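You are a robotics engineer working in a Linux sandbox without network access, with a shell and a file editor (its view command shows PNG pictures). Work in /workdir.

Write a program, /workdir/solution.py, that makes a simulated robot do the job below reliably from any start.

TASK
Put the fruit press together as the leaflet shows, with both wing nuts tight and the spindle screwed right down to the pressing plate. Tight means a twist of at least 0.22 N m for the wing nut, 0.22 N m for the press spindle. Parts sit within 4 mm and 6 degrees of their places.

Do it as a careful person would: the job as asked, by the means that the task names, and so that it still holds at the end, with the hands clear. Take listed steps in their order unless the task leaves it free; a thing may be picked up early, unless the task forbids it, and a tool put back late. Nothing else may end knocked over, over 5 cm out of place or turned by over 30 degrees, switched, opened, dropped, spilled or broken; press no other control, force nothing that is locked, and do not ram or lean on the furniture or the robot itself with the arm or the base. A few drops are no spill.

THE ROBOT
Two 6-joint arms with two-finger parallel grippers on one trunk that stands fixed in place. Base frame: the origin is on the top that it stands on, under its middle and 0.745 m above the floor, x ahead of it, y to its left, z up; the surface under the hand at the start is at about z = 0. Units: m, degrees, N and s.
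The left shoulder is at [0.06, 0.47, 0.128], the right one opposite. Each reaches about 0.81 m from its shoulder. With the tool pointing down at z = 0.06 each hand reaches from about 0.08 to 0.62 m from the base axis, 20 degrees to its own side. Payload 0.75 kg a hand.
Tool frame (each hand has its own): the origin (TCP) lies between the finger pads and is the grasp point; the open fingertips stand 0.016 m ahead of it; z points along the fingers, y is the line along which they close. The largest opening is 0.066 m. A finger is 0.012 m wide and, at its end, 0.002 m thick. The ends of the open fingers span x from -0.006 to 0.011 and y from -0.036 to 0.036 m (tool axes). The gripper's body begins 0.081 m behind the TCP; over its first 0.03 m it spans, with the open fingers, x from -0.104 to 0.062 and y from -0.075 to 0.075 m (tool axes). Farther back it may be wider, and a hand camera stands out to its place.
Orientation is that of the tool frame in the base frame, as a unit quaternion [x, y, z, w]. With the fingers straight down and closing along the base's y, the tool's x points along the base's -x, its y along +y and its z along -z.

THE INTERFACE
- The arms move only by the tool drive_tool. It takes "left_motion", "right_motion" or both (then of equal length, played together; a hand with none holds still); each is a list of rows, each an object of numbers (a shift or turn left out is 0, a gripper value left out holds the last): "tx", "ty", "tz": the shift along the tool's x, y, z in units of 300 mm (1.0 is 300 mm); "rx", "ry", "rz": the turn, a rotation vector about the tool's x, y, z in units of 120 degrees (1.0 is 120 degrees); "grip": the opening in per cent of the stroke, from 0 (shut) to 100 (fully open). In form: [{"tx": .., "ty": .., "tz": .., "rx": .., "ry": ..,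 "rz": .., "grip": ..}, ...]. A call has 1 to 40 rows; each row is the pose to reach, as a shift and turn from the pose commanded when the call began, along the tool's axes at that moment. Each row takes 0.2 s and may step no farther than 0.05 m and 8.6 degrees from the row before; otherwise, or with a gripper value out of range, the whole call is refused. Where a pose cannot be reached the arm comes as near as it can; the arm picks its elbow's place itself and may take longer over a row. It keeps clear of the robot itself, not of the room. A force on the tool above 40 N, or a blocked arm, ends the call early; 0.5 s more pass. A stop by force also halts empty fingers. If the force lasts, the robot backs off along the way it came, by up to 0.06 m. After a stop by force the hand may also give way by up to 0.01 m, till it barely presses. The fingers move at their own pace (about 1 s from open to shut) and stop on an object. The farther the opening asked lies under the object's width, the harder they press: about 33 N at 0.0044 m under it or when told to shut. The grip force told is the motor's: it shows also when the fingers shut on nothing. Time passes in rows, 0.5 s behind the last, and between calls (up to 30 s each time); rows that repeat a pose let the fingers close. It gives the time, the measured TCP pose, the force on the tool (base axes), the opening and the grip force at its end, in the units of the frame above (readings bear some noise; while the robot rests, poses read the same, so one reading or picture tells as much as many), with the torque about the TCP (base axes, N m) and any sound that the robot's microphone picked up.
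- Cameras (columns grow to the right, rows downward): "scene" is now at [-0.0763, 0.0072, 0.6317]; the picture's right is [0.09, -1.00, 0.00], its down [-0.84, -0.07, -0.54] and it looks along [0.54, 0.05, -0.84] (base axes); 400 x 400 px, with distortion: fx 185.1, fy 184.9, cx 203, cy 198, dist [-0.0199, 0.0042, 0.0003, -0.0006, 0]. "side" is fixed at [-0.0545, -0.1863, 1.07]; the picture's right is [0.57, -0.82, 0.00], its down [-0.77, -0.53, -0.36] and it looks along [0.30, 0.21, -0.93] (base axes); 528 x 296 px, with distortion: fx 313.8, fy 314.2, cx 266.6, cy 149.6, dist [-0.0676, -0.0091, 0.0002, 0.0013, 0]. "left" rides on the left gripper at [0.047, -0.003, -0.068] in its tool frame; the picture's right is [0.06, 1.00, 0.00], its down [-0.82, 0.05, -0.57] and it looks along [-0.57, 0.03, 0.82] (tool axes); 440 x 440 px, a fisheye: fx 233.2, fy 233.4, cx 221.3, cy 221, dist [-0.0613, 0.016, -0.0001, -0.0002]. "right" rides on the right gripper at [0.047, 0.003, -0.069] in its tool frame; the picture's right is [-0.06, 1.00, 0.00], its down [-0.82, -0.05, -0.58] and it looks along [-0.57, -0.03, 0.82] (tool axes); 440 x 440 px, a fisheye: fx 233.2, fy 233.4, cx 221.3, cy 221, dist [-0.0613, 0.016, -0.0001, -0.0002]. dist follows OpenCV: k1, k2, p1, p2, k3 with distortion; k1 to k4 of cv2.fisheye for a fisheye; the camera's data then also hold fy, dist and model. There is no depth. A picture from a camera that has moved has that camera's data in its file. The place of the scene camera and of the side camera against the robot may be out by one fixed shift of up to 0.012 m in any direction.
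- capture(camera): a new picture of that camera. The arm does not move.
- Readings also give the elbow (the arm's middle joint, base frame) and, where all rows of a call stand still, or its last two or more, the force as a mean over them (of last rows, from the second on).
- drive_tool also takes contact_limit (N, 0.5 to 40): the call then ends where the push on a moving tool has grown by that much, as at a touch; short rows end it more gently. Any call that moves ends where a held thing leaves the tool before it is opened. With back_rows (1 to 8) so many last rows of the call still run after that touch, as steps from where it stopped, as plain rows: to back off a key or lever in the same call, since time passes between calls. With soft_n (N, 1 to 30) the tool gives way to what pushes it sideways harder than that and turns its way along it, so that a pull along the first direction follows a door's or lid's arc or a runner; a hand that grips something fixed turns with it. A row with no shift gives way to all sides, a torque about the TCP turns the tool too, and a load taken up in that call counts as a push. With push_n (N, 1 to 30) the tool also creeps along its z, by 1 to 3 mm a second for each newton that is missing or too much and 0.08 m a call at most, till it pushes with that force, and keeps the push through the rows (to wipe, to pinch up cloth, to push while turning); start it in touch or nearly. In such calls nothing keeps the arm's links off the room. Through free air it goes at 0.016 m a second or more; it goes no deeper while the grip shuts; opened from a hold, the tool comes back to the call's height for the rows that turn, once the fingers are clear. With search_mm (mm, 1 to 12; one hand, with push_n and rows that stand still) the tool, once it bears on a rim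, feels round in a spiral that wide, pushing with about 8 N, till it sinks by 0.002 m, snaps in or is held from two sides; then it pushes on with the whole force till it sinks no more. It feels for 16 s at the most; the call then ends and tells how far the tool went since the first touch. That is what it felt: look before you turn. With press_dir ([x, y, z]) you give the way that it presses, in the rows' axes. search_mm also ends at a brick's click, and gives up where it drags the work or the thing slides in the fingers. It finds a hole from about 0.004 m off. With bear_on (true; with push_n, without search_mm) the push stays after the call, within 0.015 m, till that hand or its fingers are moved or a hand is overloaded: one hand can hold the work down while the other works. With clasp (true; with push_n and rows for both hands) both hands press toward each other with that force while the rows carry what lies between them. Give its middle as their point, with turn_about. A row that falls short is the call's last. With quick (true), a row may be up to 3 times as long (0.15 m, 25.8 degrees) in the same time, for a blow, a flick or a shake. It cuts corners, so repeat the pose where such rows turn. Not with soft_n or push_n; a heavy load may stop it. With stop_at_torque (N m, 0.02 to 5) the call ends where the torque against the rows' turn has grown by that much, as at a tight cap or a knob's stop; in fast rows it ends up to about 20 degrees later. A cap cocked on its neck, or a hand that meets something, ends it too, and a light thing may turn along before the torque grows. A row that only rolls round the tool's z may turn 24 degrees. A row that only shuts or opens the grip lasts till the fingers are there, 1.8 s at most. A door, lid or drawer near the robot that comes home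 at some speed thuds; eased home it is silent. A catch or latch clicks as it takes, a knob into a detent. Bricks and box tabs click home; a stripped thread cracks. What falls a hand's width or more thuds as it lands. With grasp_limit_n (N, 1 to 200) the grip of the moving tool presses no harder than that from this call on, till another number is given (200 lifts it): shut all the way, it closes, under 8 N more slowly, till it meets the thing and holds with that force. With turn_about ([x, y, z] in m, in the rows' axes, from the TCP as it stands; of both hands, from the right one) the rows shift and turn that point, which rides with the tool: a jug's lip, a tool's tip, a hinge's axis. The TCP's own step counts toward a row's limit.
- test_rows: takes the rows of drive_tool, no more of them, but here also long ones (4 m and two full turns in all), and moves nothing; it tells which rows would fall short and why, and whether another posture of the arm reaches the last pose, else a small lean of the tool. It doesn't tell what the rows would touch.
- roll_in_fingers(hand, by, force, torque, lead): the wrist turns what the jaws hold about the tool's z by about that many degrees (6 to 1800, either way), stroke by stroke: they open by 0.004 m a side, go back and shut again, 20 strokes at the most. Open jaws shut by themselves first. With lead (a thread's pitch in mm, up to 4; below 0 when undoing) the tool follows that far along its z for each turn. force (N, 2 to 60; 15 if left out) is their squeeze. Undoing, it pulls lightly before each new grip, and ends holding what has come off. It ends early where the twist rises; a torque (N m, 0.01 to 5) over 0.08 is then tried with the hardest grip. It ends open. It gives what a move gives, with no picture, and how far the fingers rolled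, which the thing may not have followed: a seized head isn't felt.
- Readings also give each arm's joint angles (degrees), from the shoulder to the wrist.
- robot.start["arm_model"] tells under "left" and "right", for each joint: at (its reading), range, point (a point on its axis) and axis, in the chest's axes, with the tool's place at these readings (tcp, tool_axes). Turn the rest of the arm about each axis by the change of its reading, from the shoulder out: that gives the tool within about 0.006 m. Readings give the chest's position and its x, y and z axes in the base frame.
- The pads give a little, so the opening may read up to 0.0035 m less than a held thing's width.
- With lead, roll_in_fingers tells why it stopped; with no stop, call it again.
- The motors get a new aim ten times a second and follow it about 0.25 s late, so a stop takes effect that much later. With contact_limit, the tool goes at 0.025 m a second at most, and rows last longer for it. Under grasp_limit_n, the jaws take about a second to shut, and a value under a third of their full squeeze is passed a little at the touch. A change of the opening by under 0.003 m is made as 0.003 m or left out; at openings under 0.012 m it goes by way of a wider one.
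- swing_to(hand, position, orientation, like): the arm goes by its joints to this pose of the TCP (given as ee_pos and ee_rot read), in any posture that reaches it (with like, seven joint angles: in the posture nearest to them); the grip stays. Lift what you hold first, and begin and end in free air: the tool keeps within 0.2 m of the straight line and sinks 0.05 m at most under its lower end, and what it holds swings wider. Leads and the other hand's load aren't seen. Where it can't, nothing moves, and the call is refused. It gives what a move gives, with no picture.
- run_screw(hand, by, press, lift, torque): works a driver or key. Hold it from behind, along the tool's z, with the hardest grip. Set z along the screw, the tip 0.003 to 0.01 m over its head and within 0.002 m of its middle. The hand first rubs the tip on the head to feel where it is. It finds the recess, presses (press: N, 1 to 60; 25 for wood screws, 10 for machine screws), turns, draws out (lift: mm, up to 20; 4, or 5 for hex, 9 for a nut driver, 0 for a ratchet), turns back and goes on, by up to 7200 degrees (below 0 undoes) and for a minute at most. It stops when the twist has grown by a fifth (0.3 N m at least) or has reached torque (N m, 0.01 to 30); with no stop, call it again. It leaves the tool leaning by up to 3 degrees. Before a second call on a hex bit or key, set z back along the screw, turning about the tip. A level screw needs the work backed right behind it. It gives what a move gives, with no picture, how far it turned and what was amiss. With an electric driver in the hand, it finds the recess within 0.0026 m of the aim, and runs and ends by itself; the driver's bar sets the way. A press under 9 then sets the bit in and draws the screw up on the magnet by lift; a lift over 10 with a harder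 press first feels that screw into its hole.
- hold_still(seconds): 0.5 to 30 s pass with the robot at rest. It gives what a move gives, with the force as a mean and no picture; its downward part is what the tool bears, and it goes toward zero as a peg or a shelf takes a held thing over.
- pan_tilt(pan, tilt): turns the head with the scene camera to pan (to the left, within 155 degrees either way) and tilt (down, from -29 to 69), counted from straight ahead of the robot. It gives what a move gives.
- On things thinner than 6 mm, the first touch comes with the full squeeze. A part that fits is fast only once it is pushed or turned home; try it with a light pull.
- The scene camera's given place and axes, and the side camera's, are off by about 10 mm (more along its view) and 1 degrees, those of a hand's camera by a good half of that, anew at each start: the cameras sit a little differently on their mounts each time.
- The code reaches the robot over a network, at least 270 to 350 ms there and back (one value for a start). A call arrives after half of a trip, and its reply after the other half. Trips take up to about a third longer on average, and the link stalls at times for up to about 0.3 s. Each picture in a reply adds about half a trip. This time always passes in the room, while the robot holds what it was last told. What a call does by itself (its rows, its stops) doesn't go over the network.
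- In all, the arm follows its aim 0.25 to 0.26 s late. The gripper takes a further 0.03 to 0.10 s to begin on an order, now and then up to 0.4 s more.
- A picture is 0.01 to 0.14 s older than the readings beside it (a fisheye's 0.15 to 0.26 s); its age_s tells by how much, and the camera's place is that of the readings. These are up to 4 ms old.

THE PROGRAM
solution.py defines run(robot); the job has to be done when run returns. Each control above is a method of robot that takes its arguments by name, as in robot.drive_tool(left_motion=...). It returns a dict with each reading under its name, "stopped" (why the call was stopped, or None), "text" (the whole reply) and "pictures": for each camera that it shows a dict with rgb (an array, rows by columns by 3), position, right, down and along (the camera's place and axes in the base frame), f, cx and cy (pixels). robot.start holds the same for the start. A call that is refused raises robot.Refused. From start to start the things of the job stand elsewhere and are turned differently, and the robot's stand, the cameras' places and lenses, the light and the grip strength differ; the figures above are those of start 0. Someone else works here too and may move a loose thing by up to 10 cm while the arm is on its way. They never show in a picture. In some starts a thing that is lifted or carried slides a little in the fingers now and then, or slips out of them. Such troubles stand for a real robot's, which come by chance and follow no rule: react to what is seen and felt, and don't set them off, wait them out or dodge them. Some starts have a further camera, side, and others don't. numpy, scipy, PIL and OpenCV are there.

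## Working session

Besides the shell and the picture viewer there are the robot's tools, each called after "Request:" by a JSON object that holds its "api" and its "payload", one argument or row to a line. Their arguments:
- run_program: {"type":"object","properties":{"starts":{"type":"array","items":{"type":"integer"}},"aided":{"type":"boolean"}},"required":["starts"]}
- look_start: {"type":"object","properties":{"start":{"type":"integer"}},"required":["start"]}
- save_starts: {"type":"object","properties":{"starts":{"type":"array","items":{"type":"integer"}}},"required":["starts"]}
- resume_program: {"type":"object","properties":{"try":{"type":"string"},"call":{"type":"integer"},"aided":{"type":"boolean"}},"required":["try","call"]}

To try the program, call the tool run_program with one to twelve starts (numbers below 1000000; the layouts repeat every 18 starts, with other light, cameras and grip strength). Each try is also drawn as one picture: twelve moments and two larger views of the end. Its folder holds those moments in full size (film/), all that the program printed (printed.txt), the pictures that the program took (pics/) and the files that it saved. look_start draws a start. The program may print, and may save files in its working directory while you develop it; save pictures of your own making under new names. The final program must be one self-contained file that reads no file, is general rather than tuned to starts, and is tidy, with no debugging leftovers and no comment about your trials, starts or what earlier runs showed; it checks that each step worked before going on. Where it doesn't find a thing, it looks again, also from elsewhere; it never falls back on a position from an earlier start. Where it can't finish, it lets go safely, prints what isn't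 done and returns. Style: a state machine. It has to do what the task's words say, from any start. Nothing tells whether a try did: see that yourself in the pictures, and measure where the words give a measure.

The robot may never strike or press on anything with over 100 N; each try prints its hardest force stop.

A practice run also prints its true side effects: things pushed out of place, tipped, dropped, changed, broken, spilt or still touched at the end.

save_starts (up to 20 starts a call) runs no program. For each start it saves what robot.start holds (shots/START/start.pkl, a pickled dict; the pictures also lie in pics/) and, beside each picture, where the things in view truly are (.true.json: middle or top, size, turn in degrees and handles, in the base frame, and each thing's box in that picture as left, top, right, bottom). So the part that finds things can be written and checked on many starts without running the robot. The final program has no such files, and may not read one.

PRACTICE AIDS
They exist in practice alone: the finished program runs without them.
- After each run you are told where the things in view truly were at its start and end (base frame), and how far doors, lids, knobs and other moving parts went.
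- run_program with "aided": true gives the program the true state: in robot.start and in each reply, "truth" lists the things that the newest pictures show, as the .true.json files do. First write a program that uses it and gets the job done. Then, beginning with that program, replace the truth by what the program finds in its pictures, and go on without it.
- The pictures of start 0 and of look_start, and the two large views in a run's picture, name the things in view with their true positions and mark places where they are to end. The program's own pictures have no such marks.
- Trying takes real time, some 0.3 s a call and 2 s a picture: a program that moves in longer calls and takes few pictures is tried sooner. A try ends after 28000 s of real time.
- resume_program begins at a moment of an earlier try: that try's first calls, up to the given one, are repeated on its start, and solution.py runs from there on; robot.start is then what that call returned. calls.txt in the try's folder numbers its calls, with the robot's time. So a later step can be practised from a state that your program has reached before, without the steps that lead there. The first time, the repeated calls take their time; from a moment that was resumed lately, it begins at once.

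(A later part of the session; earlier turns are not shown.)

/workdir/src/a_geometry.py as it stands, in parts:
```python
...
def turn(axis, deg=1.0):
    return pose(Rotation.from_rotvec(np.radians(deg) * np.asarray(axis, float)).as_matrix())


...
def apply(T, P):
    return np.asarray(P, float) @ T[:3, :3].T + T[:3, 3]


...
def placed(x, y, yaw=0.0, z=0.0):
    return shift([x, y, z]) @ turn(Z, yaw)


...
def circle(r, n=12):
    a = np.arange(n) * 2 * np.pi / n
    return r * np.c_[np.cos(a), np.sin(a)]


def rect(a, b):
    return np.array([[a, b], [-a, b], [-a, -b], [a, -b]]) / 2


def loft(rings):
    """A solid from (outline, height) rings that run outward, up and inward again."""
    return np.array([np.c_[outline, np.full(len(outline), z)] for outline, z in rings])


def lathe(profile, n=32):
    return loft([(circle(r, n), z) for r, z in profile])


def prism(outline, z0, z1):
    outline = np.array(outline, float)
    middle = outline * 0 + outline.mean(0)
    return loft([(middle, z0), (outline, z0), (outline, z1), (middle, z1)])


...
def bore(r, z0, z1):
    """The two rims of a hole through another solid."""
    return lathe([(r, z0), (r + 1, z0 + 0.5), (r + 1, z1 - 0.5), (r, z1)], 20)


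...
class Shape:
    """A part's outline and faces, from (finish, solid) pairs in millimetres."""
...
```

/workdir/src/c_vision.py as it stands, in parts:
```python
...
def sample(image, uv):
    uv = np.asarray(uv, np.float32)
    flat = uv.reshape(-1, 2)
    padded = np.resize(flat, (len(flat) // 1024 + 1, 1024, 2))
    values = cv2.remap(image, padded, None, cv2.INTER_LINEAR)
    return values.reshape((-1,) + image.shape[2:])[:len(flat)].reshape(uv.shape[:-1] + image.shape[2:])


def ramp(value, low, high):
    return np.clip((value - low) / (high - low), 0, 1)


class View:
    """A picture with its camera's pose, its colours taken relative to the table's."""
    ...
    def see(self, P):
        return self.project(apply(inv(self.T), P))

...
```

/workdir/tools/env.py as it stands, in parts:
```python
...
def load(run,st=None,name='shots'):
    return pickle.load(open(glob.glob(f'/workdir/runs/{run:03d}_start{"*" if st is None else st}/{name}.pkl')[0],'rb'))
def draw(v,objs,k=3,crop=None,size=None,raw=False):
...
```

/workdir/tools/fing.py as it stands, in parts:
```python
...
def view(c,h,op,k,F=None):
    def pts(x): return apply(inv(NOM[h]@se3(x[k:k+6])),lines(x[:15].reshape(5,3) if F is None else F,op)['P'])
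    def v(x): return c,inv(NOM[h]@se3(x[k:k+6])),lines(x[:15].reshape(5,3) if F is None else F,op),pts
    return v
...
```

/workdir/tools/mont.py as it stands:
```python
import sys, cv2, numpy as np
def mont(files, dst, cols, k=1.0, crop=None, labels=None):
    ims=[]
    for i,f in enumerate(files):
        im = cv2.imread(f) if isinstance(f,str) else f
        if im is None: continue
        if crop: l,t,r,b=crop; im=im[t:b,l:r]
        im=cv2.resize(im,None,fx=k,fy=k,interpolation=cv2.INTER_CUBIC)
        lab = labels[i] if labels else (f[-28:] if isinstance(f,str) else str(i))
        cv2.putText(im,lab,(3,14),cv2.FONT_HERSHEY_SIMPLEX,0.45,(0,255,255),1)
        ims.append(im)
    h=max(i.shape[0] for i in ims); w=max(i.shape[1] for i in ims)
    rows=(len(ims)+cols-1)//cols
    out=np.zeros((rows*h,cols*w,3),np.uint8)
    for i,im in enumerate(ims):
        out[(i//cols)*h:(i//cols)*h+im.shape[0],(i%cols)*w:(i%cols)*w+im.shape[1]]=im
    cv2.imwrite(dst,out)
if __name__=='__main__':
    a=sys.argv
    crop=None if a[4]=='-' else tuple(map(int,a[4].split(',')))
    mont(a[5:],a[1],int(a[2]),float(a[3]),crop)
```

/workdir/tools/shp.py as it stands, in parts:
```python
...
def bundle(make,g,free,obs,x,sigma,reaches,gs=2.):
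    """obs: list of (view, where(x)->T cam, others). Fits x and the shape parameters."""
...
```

View /workdir/v/a.png

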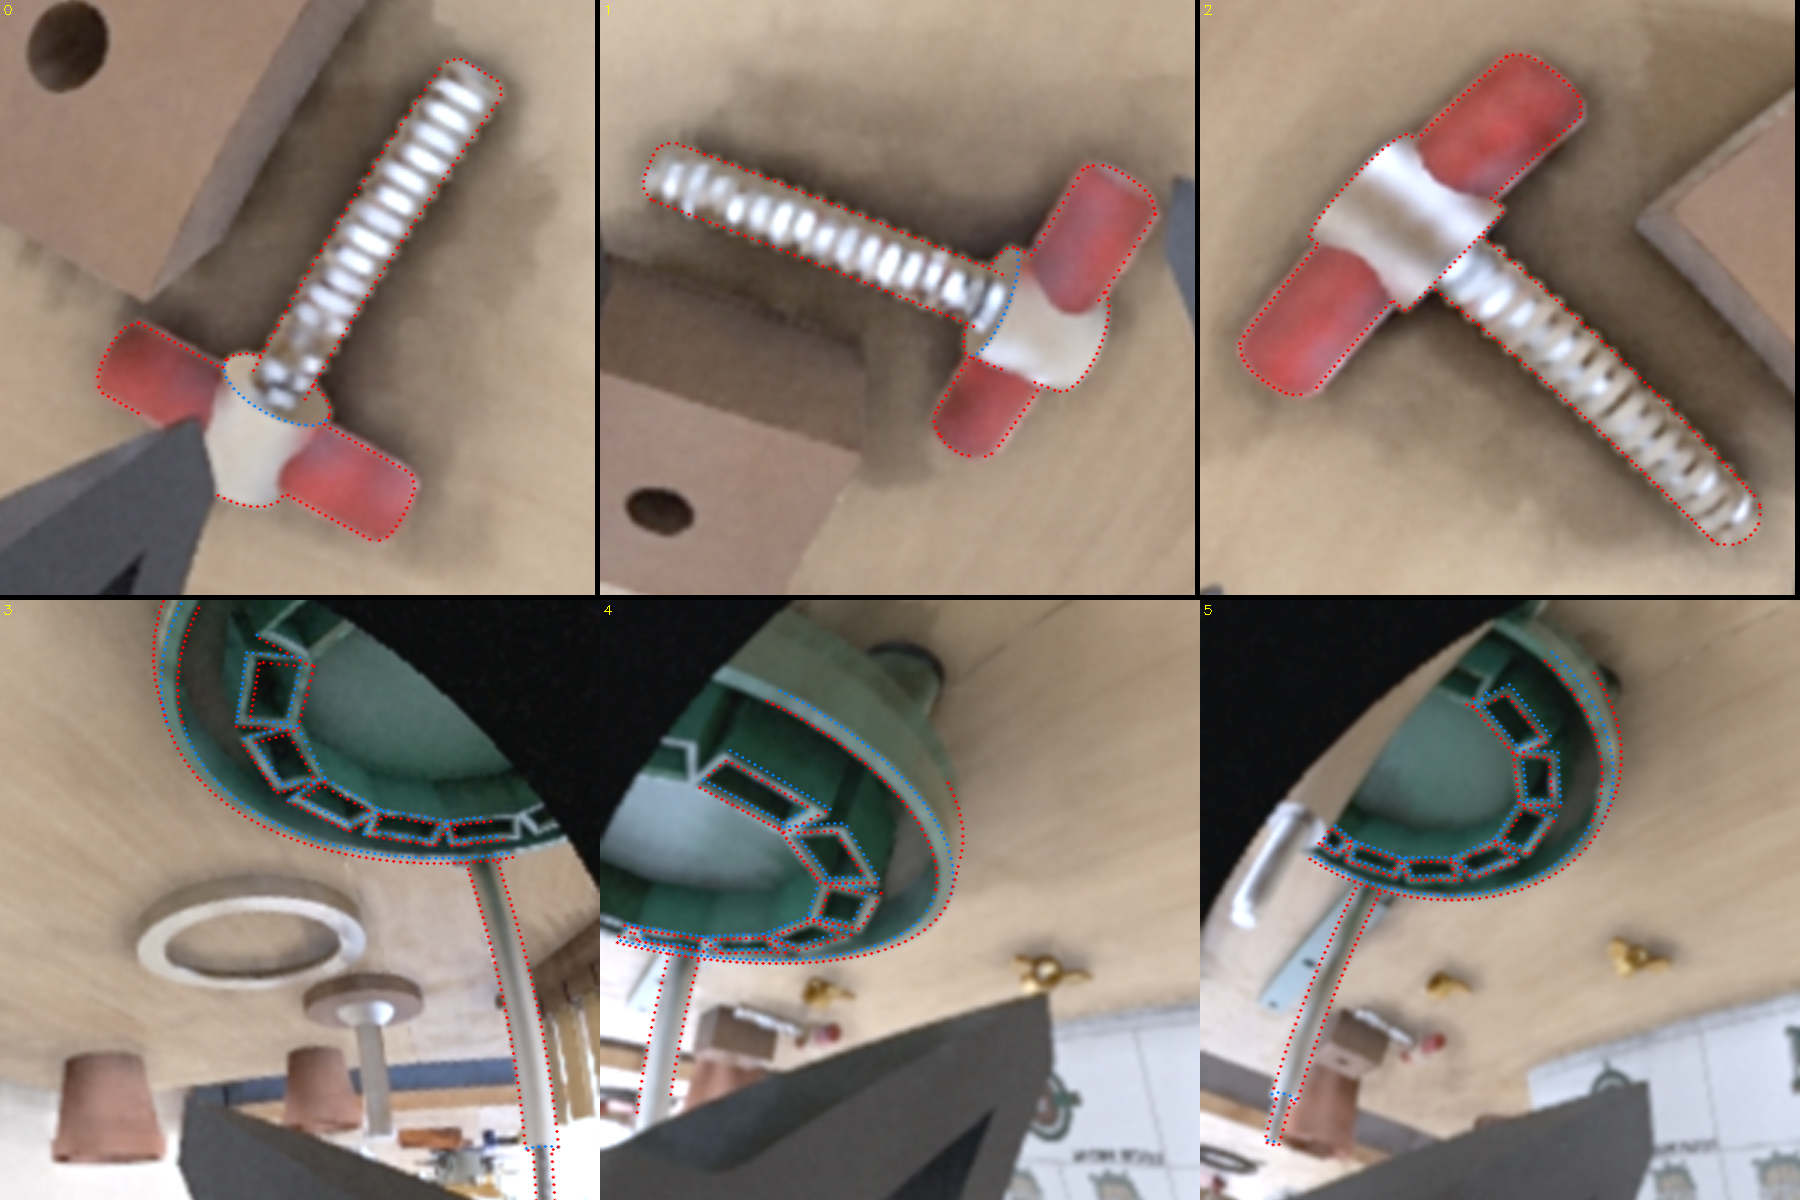

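```bash
cd /workdir/src
cat > b_parts.py <<'E'

# --------------------------------------------------------------------- parts
# Sizes in millimetres. Each part's origin is under its middle as it stands in the finished press.

SOCKET_RING, SOCKET_FLOOR, SOCKET_TOP = 60.5, 22.0, 43.0
POST, POST_TOP, STUD_TOP = 105.0, 150.0, 171.5
STAVE_LENGTH, HOOP_HEIGHT, PLATE_HEIGHT, BEAM_HEIGHT, BLOCK_HEIGHT = 95.0, 14.0, 112.5, 12.0, 34.5


def base_solids():
    outer, inner = rect(17.9, 30.7), rect(10.7, 24.1)
    socket = loft([(outer, 21), (outer, SOCKET_TOP), (inner, SOCKET_TOP), (inner, 21)]) + [SOCKET_RING, 0, 0]
    solids = [('dish', lathe([(0, 13), (84.5, 13), (90, 40.2), (85.7, 40.2), (81, 22), (0, 22)], 60)),
              ('dish', apply(turn(Y, -90), rod(6.9, 84, 110, 12)) + [0, 0, 18.5])]
    solids += [('dish', apply(turn(Z, 30 * k), socket)) for k in range(12)]
    for y in (POST, -POST):
        solids += [('steel', rod(7.4, 21, POST_TOP, 16) + [0, y, 0]), ('steel', rod(4.1, POST_TOP - 1, STUD_TOP, 16) + [0, y, 0]),
                   ('dish', prism(rect(27.8, 35), 13, 22.5) + [0, y - 4 * np.sign(y), 0])]
    return solids


def nut_solids():
    wing = apply(turn(X, 90), prism([(8.5, 2.6), (18.9, 8.2), (20.9, 21.4), (13.1, 22.2), (7.6, 12.3)], -1.4, 1.4))
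    return [('brass', rod(9, 0, 12.1, 20)), ('hole', bore(4.3, 0, 12.1)), ('brass', wing), ('brass', apply(turn(Z, 180), wing))]


def spindle_solids():
    handle = lathe([(0, -31.5), (5.9, -31.5), (7.4, -30), (7.4, 30), (5.9, 31.5), (0, 31.5)], 16)
    return [('steel', lathe([(0, 0), (3.9, 0), (5.4, 2), (5.4, 67), (0, 67)], 16)), ('steel', rod(10.9, 66, 85, 20)),
            ('red', apply(turn(Y, 90), handle) + [0, 0, 76])]


def rack_solids():
    outer, inner = rect(36.2, 22), rect(28.8, 14)
    collar = loft([(outer, 11), (outer, 28), (inner, 28), (inner, 11)])
    return [('wood', prism(rect(249.5, 59.5), 0, 12))] + [('wood', collar + [x, 0, 0]) for x in range(-100, 101, 40)]


SHAPES = {
    'base': Shape(base_solids()),
    'rack': Shape(rack_solids()),
    'stave': Shape([('pale', prism(rect(23.6, 10.6), 0, STAVE_LENGTH))]),
    'hoop': Shape([('steel', lathe([(69.5, 1), (71.3, 1), (71.3, 14), (55.2, 14), (55.2, 13.5), (69.5, 13.5)], 60))]),
    'plate': Shape([('wood', rod(50.8, 0, 13.5, 40)), ('steel', lathe([(0, 13), (24, 13), (24, 15), (11, 23), (0, 23)], 24)),
                    ('steel', rod(11, 20, 112)), ('steel', rod(14.1, 111.5, PLATE_HEIGHT))]),
    'beam': Shape([('green', prism(rect(237, 29.4), 0, BEAM_HEIGHT))] +
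                  [('hole', bore(r, 0, BEAM_HEIGHT) + [x, 0, 0]) for x, r in ((0, 6.4), (POST, 4.5), (-POST, 4.5))]),
    'nut': Shape(nut_solids()),
    'spindle': Shape(spindle_solids()),
    'block': Shape([('wood', prism(rect(59.3, 59.3), 0, BLOCK_HEIGHT)), ('hole', bore(7, 5, BLOCK_HEIGHT))]),
}


def row(xs, *ys):
    return [(x, y) for x in xs for y in ys]


# How things look on the table: (colour, weight, height, points); a negative weight marks where the colour ends.
PROBES = {
    'base': [('green', 3, 40, circle(80, 24)), ('green', 1, 22, circle(25, 6)), ('green', -2, 38, circle(102, 10)[[0, 1, 2, 3, 4, 6, 7, 8, 9]]),
             ('green', 0.7, 20, [(-102, 0)] + row((-11, 11), -108, 108))],
    'rack': [('brown', 2, 12, row(range(-115, 116, 23), -23, 23)), ('brown', -2, 4, row(range(-115, 116, 46), -42, 42) + row((-136, 136), -20, 0, 20)),
             ('pale', 1, 100, row(range(-100, 101, 40), 0))],
    'hoop': [('grey', 2, 14, circle(63, 16)), ('grey', -1, 14, circle(44, 10)), ('grey', -1, 14, circle(83, 16))],
    'plate': [('grey', 1, 18, circle(16, 6)), ('brown', 2, 13, circle(39, 12)), ('brown', -1, 6, circle(64, 12)), ('grey', 0.5, 112, circle(6, 3))],
    'beam': [('green', 2, 12, row(range(-112, 113, 16), 0)), ('green', -1.5, 8, row(range(-105, 106, 30), -26, 26)), ('green', -0.5, 8, row((-130, 130), 0))],
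    'block': [('brown', 2, 34, row((-22, 0, 22), -22, 22) + row((-22, 22), 0)), ('brown', -2, 17, circle(54, 12))],
    'pot': [('clay', 1, 25, circle(18, 6)), ('clay', 1, 70, circle(28, 8)), ('clay', -0.7, 20, circle(70, 12))],
    'nut': [('brass', 2, 10, circle(5, 4)), ('brass', -1, 10, circle(32, 8))],
    'spindle': [('red', 2, 11, row((-25, -17, 17, 25), 38)), ('red', -1, 11, row((-44, 0, 44), 38) + row((-22, 22), 20, 56)),
                ('grey', 1, 9, row((0,), -30, -15, 0, 15, 38))],
}
E
cat >> c_vision.py <<'E'


def colour_map(view, colour):
    """How well each pixel matches a colour, from 0 to 1."""
    red, yellow, light = view.red, view.yellow, view.light
    if colour == 'green':
        return ramp(-red, 0.15, 0.3) * ramp(yellow - red, -0.05, 0.05)
    if colour == 'brown':
        return ramp(red, 0.02, 0.08) * ramp(-light, 0.1, 0.3) * ramp(-red, -0.32, -0.22)
    if colour == 'pale':
        return ramp(light, -0.1, 0.2) * ramp(yellow, -0.06, 0.0)
    if colour == 'grey':
        return ramp(-red - yellow, 0.05, 0.18) * ramp(red, -0.35, -0.25) * ramp(light, -0.6, -0.3)
    if colour == 'brass':
        return ramp(yellow, 0.08, 0.3) * ramp(red, -0.05, 0.03) * ramp(light, -1.1, -0.7)
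    if colour == 'clay':
        return ramp(red, 0.12, 0.22)
    return ramp(red, 0.15, 0.45)


def search(view, kind, centre, span, step, yaws=(0,), count=1, apart=0.03, keep=None):
    """The best places for a kind of thing around a centre: a list of (score, pose on the table)."""
    pad = int(0.15 / step) + 1
    xs, ys = (c + step * np.arange(-int(s / step) - pad, int(s / step) + pad + 1) for c, s in zip(centre, span))
    grid = np.stack(np.meshgrid(xs, ys, [0.0], indexing='ij'), -1)[:, :, 0]
    layers = [(sample((2 * colour_map(view, colour) - 1) * view.valid, view.see(grid + z * MM * Z)), weight / len(points), np.array(points) * MM)
              for colour, weight, z, points in PROBES[kind]]
    grid = grid[pad:-pad, pad:-pad]
    scores = np.zeros((len(yaws),) + grid.shape[:2], np.float32)
    for score, yaw in zip(scores, yaws):
        for layer, weight, points in layers:
            for i, j in np.int32(np.round(points @ turn(Z, yaw)[:2, :2].T / step)) + pad:
                score += weight * layer[i:i + grid.shape[0], j:j + grid.shape[1]]
    best, found = scores.max(0) / sum(abs(probe[1]) for probe in PROBES[kind]), []
    if keep is not None:
        best[~keep(grid)] = -1
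    for _ in range(count):
        i, j = np.unravel_index(best.argmax(), best.shape)
        found.append((float(best[i, j]), placed(*grid[i, j, :2], yaws[scores[:, i, j].argmax()])))
        best[norm(grid - grid[i, j], axis=2) < apart] = -1
    return found
E
cat > ../tools/det1.py <<'E'
from env import *
import json
im=[]
for i in range(18):
    d=pickle.load(open(f'/workdir/shots/{i}/start.pkl','rb')); v=View(d['pictures']['scene']); t=time.time()
    I=draw(v,[],1.6); line=''
    for kind,yaws,n in(('base',range(-30,31,5),2),('rack',range(0,180,4),3),('hoop',[0],2),('plate',[0],2),('beam',range(0,180,4),2),('block',range(0,90,15),2),('pot',[0],4),('nut',[0],3),('spindle',range(0,360,12),2)):
        f=search(v,kind,(.3,0),(.3,.62) if kind!='pot' else (.45,.7),.004,list(yaws),n,.1 if kind not in('nut',) else .03)
        line+=kind+' '+' '.join('%.2f'%s for s,T in f)+' | '
        for k,(s,T) in enumerate(f[:n-1] if kind!='pot' else f):
            if kind=='pot' and s<.5: continue
            for c,w,z,P in PROBES[kind]:
                if w>0:
                    for p in v.see(apply(T,np.c_[np.array(P),np.full(len(P),z)]*MM)): cv2.circle(I,tuple(np.int32((p+.5)*1.6)),1,dict(base=(0,255,255),rack=(255,0,0),hoop=(0,0,255),plate=(255,0,255),beam=(255,255,255),block=(0,255,0),pot=(255,255,0),nut=(0,0,0),spindle=(255,0,0))[kind],-1)
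    print(i,line,'%.1fs'%(time.time()-t)); im.append(I[112:448,48:592])
mont(im,'/workdir/v/a.png',3,1)
E
cd ../tools; python3 det1.py
```

```text
0 base 0.86 0.15 | rack 0.76 0.58 0.35 | hoop 0.99 0.31 | plate 0.78 0.26 | beam 0.93 0.49 | block 0.91 0.82 | pot 0.84 0.78 0.68 0.46 | nut 1.00 0.79 0.70 | spindle 0.54 0.30 |  0.3s
1 base 0.86 0.08 | rack 0.68 0.67 0.34 | hoop 0.98 0.39 | plate 0.83 0.30 | beam 1.00 0.51 | block 0.86 0.79 | pot 0.79 0.71 0.64 0.11 | nut 0.99 0.97 0.53 | spindle 0.77 0.19 |  0.2s
2 base 0.89 0.14 | rack 0.71 0.64 0.35 | hoop 1.00 0.27 | plate 0.86 0.18 | beam 0.92 0.51 | block 0.79 0.76 | pot 0.80 0.77 0.76 0.70 | nut 1.00 1.00 0.66 | spindle 0.93 0.42 |  0.2s
3 base 0.79 0.02 | rack 0.70 0.53 0.27 | hoop 0.99 0.34 | plate 0.62 0.28 | beam 0.97 0.49 | block 0.92 0.79 | pot 0.55 0.50 0.11 0.11 | nut 0.80 0.71 0.39 | spindle 0.53 0.31 |  0.2s
4 base 0.84 0.05 | rack 0.73 0.49 0.34 | hoop 0.99 0.26 | plate 0.58 0.26 | beam 0.99 0.48 | block 0.80 0.74 | pot 0.79 0.69 0.26 0.11 | nut 0.98 0.91 0.65 | spindle 0.30 0.29 |  0.2s
5 base 0.78 0.06 | rack 0.69 0.69 0.43 | hoop 0.96 0.36 | plate 0.86 0.24 | beam 0.97 0.45 | block 0.78 0.72 | pot 0.90 0.69 0.21 0.12 | nut 0.97 0.95 0.68 | spindle 0.33 0.29 |  0.2s
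6 base 0.89 0.16 | rack 0.71 0.58 0.33 | hoop 0.97 0.25 | plate 0.84 0.29 | beam 1.00 0.49 | block 0.78 0.74 | pot 0.78 0.59 0.42 0.11 | nut 0.95 0.41 0.39 | spindle 0.16 0.06 |  0.2s
7 base 0.82 0.10 | rack 0.73 0.68 0.32 | hoop 0.98 0.29 | plate 0.77 0.23 | beam 0.98 0.51 | block 0.95 0.76 | pot 0.60 0.44 0.19 0.13 | nut 1.00 0.94 0.63 | spindle 0.52 0.26 |  0.2s
8 base 0.86 0.07 | rack 0.76 0.68 0.29 | hoop 1.00 0.29 | plate 0.28 0.28 | beam 1.00 0.48 | block 0.84 0.74 | pot 0.88 0.75 0.72 0.15 | nut 1.00 0.96 0.54 | spindle 0.33 0.26 |  0.2s
9 base 0.82 0.05 | rack 0.72 0.70 0.30 | hoop 1.00 0.26 | plate 0.82 0.25 | beam 0.97 0.53 | block 0.94 0.77 | pot 0.88 0.80 0.68 0.29 | nut 1.00 0.68 0.65 | spindle 0.54 0.24 |  0.2s
10 base 0.82 0.09 | rack 0.68 0.66 0.33 | hoop 0.99 0.24 | plate 0.86 0.32 | beam 0.85 0.52 | block 0.91 0.75 | pot 0.90 0.83 0.79 0.71 | nut 0.83 0.78 0.32 | spindle 0.14 0.01 |  0.2s
11 base 0.83 0.11 | rack 0.61 0.56 0.31 | hoop 1.00 0.30 | plate 0.88 0.31 | beam 1.00 0.53 | block 0.88 0.83 | pot 0.88 0.75 0.54 0.15 | nut 0.96 0.93 0.43 | spindle 0.40 0.28 |  0.2s
12 base 0.77 0.01 | rack 0.62 0.59 0.32 | hoop 0.96 0.29 | plate 0.57 0.38 | beam 0.98 0.48 | block 0.79 0.71 | pot 0.65 0.32 0.13 0.12 | nut 0.99 0.92 0.59 | spindle 0.27 0.18 |  0.3s
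13 base 0.72 0.22 | rack 0.69 0.55 0.29 | hoop 0.98 0.24 | plate 0.87 0.29 | beam 0.94 0.47 | block 0.91 0.80 | pot 0.88 0.86 0.68 0.33 | nut 1.00 1.00 0.18 | spindle 0.74 0.31 |  0.3s
14 base 0.85 0.08 | rack 0.75 0.61 0.31 | hoop 0.97 0.37 | plate 0.89 0.24 | beam 0.99 0.49 | block 0.95 0.79 | pot 0.82 0.56 0.55 0.23 | nut 1.00 0.32 0.28 | spindle 0.69 0.20 |  0.2s
15 base 0.81 0.04 | rack 0.69 0.69 0.31 | hoop 0.92 0.34 | plate 0.91 0.34 | beam 0.99 0.50 | block 0.95 0.76 | pot 0.82 0.65 0.29 0.11 | nut 0.99 0.88 0.50 | spindle 0.46 0.24 |  0.2s
16 base 0.81 0.23 | rack 0.72 0.71 0.39 | hoop 0.97 0.35 | plate 0.58 0.27 | beam 1.00 0.48 | block 0.87 0.77 | pot 0.80 0.73 0.70 0.65 | nut 1.00 0.99 0.72 | spindle 0.73 0.55 |  0.2s
17 base 0.86 0.06 | rack 0.70 0.68 0.36 | hoop 0.99 0.25 | plate 0.77 0.23 | beam 1.00 0.48 | block 0.87 0.74 | pot 0.85 0.66 0.62 0.26 | nut 1.00 0.91 0.86 | spindle 0.56 0.29 |  0.2s
```

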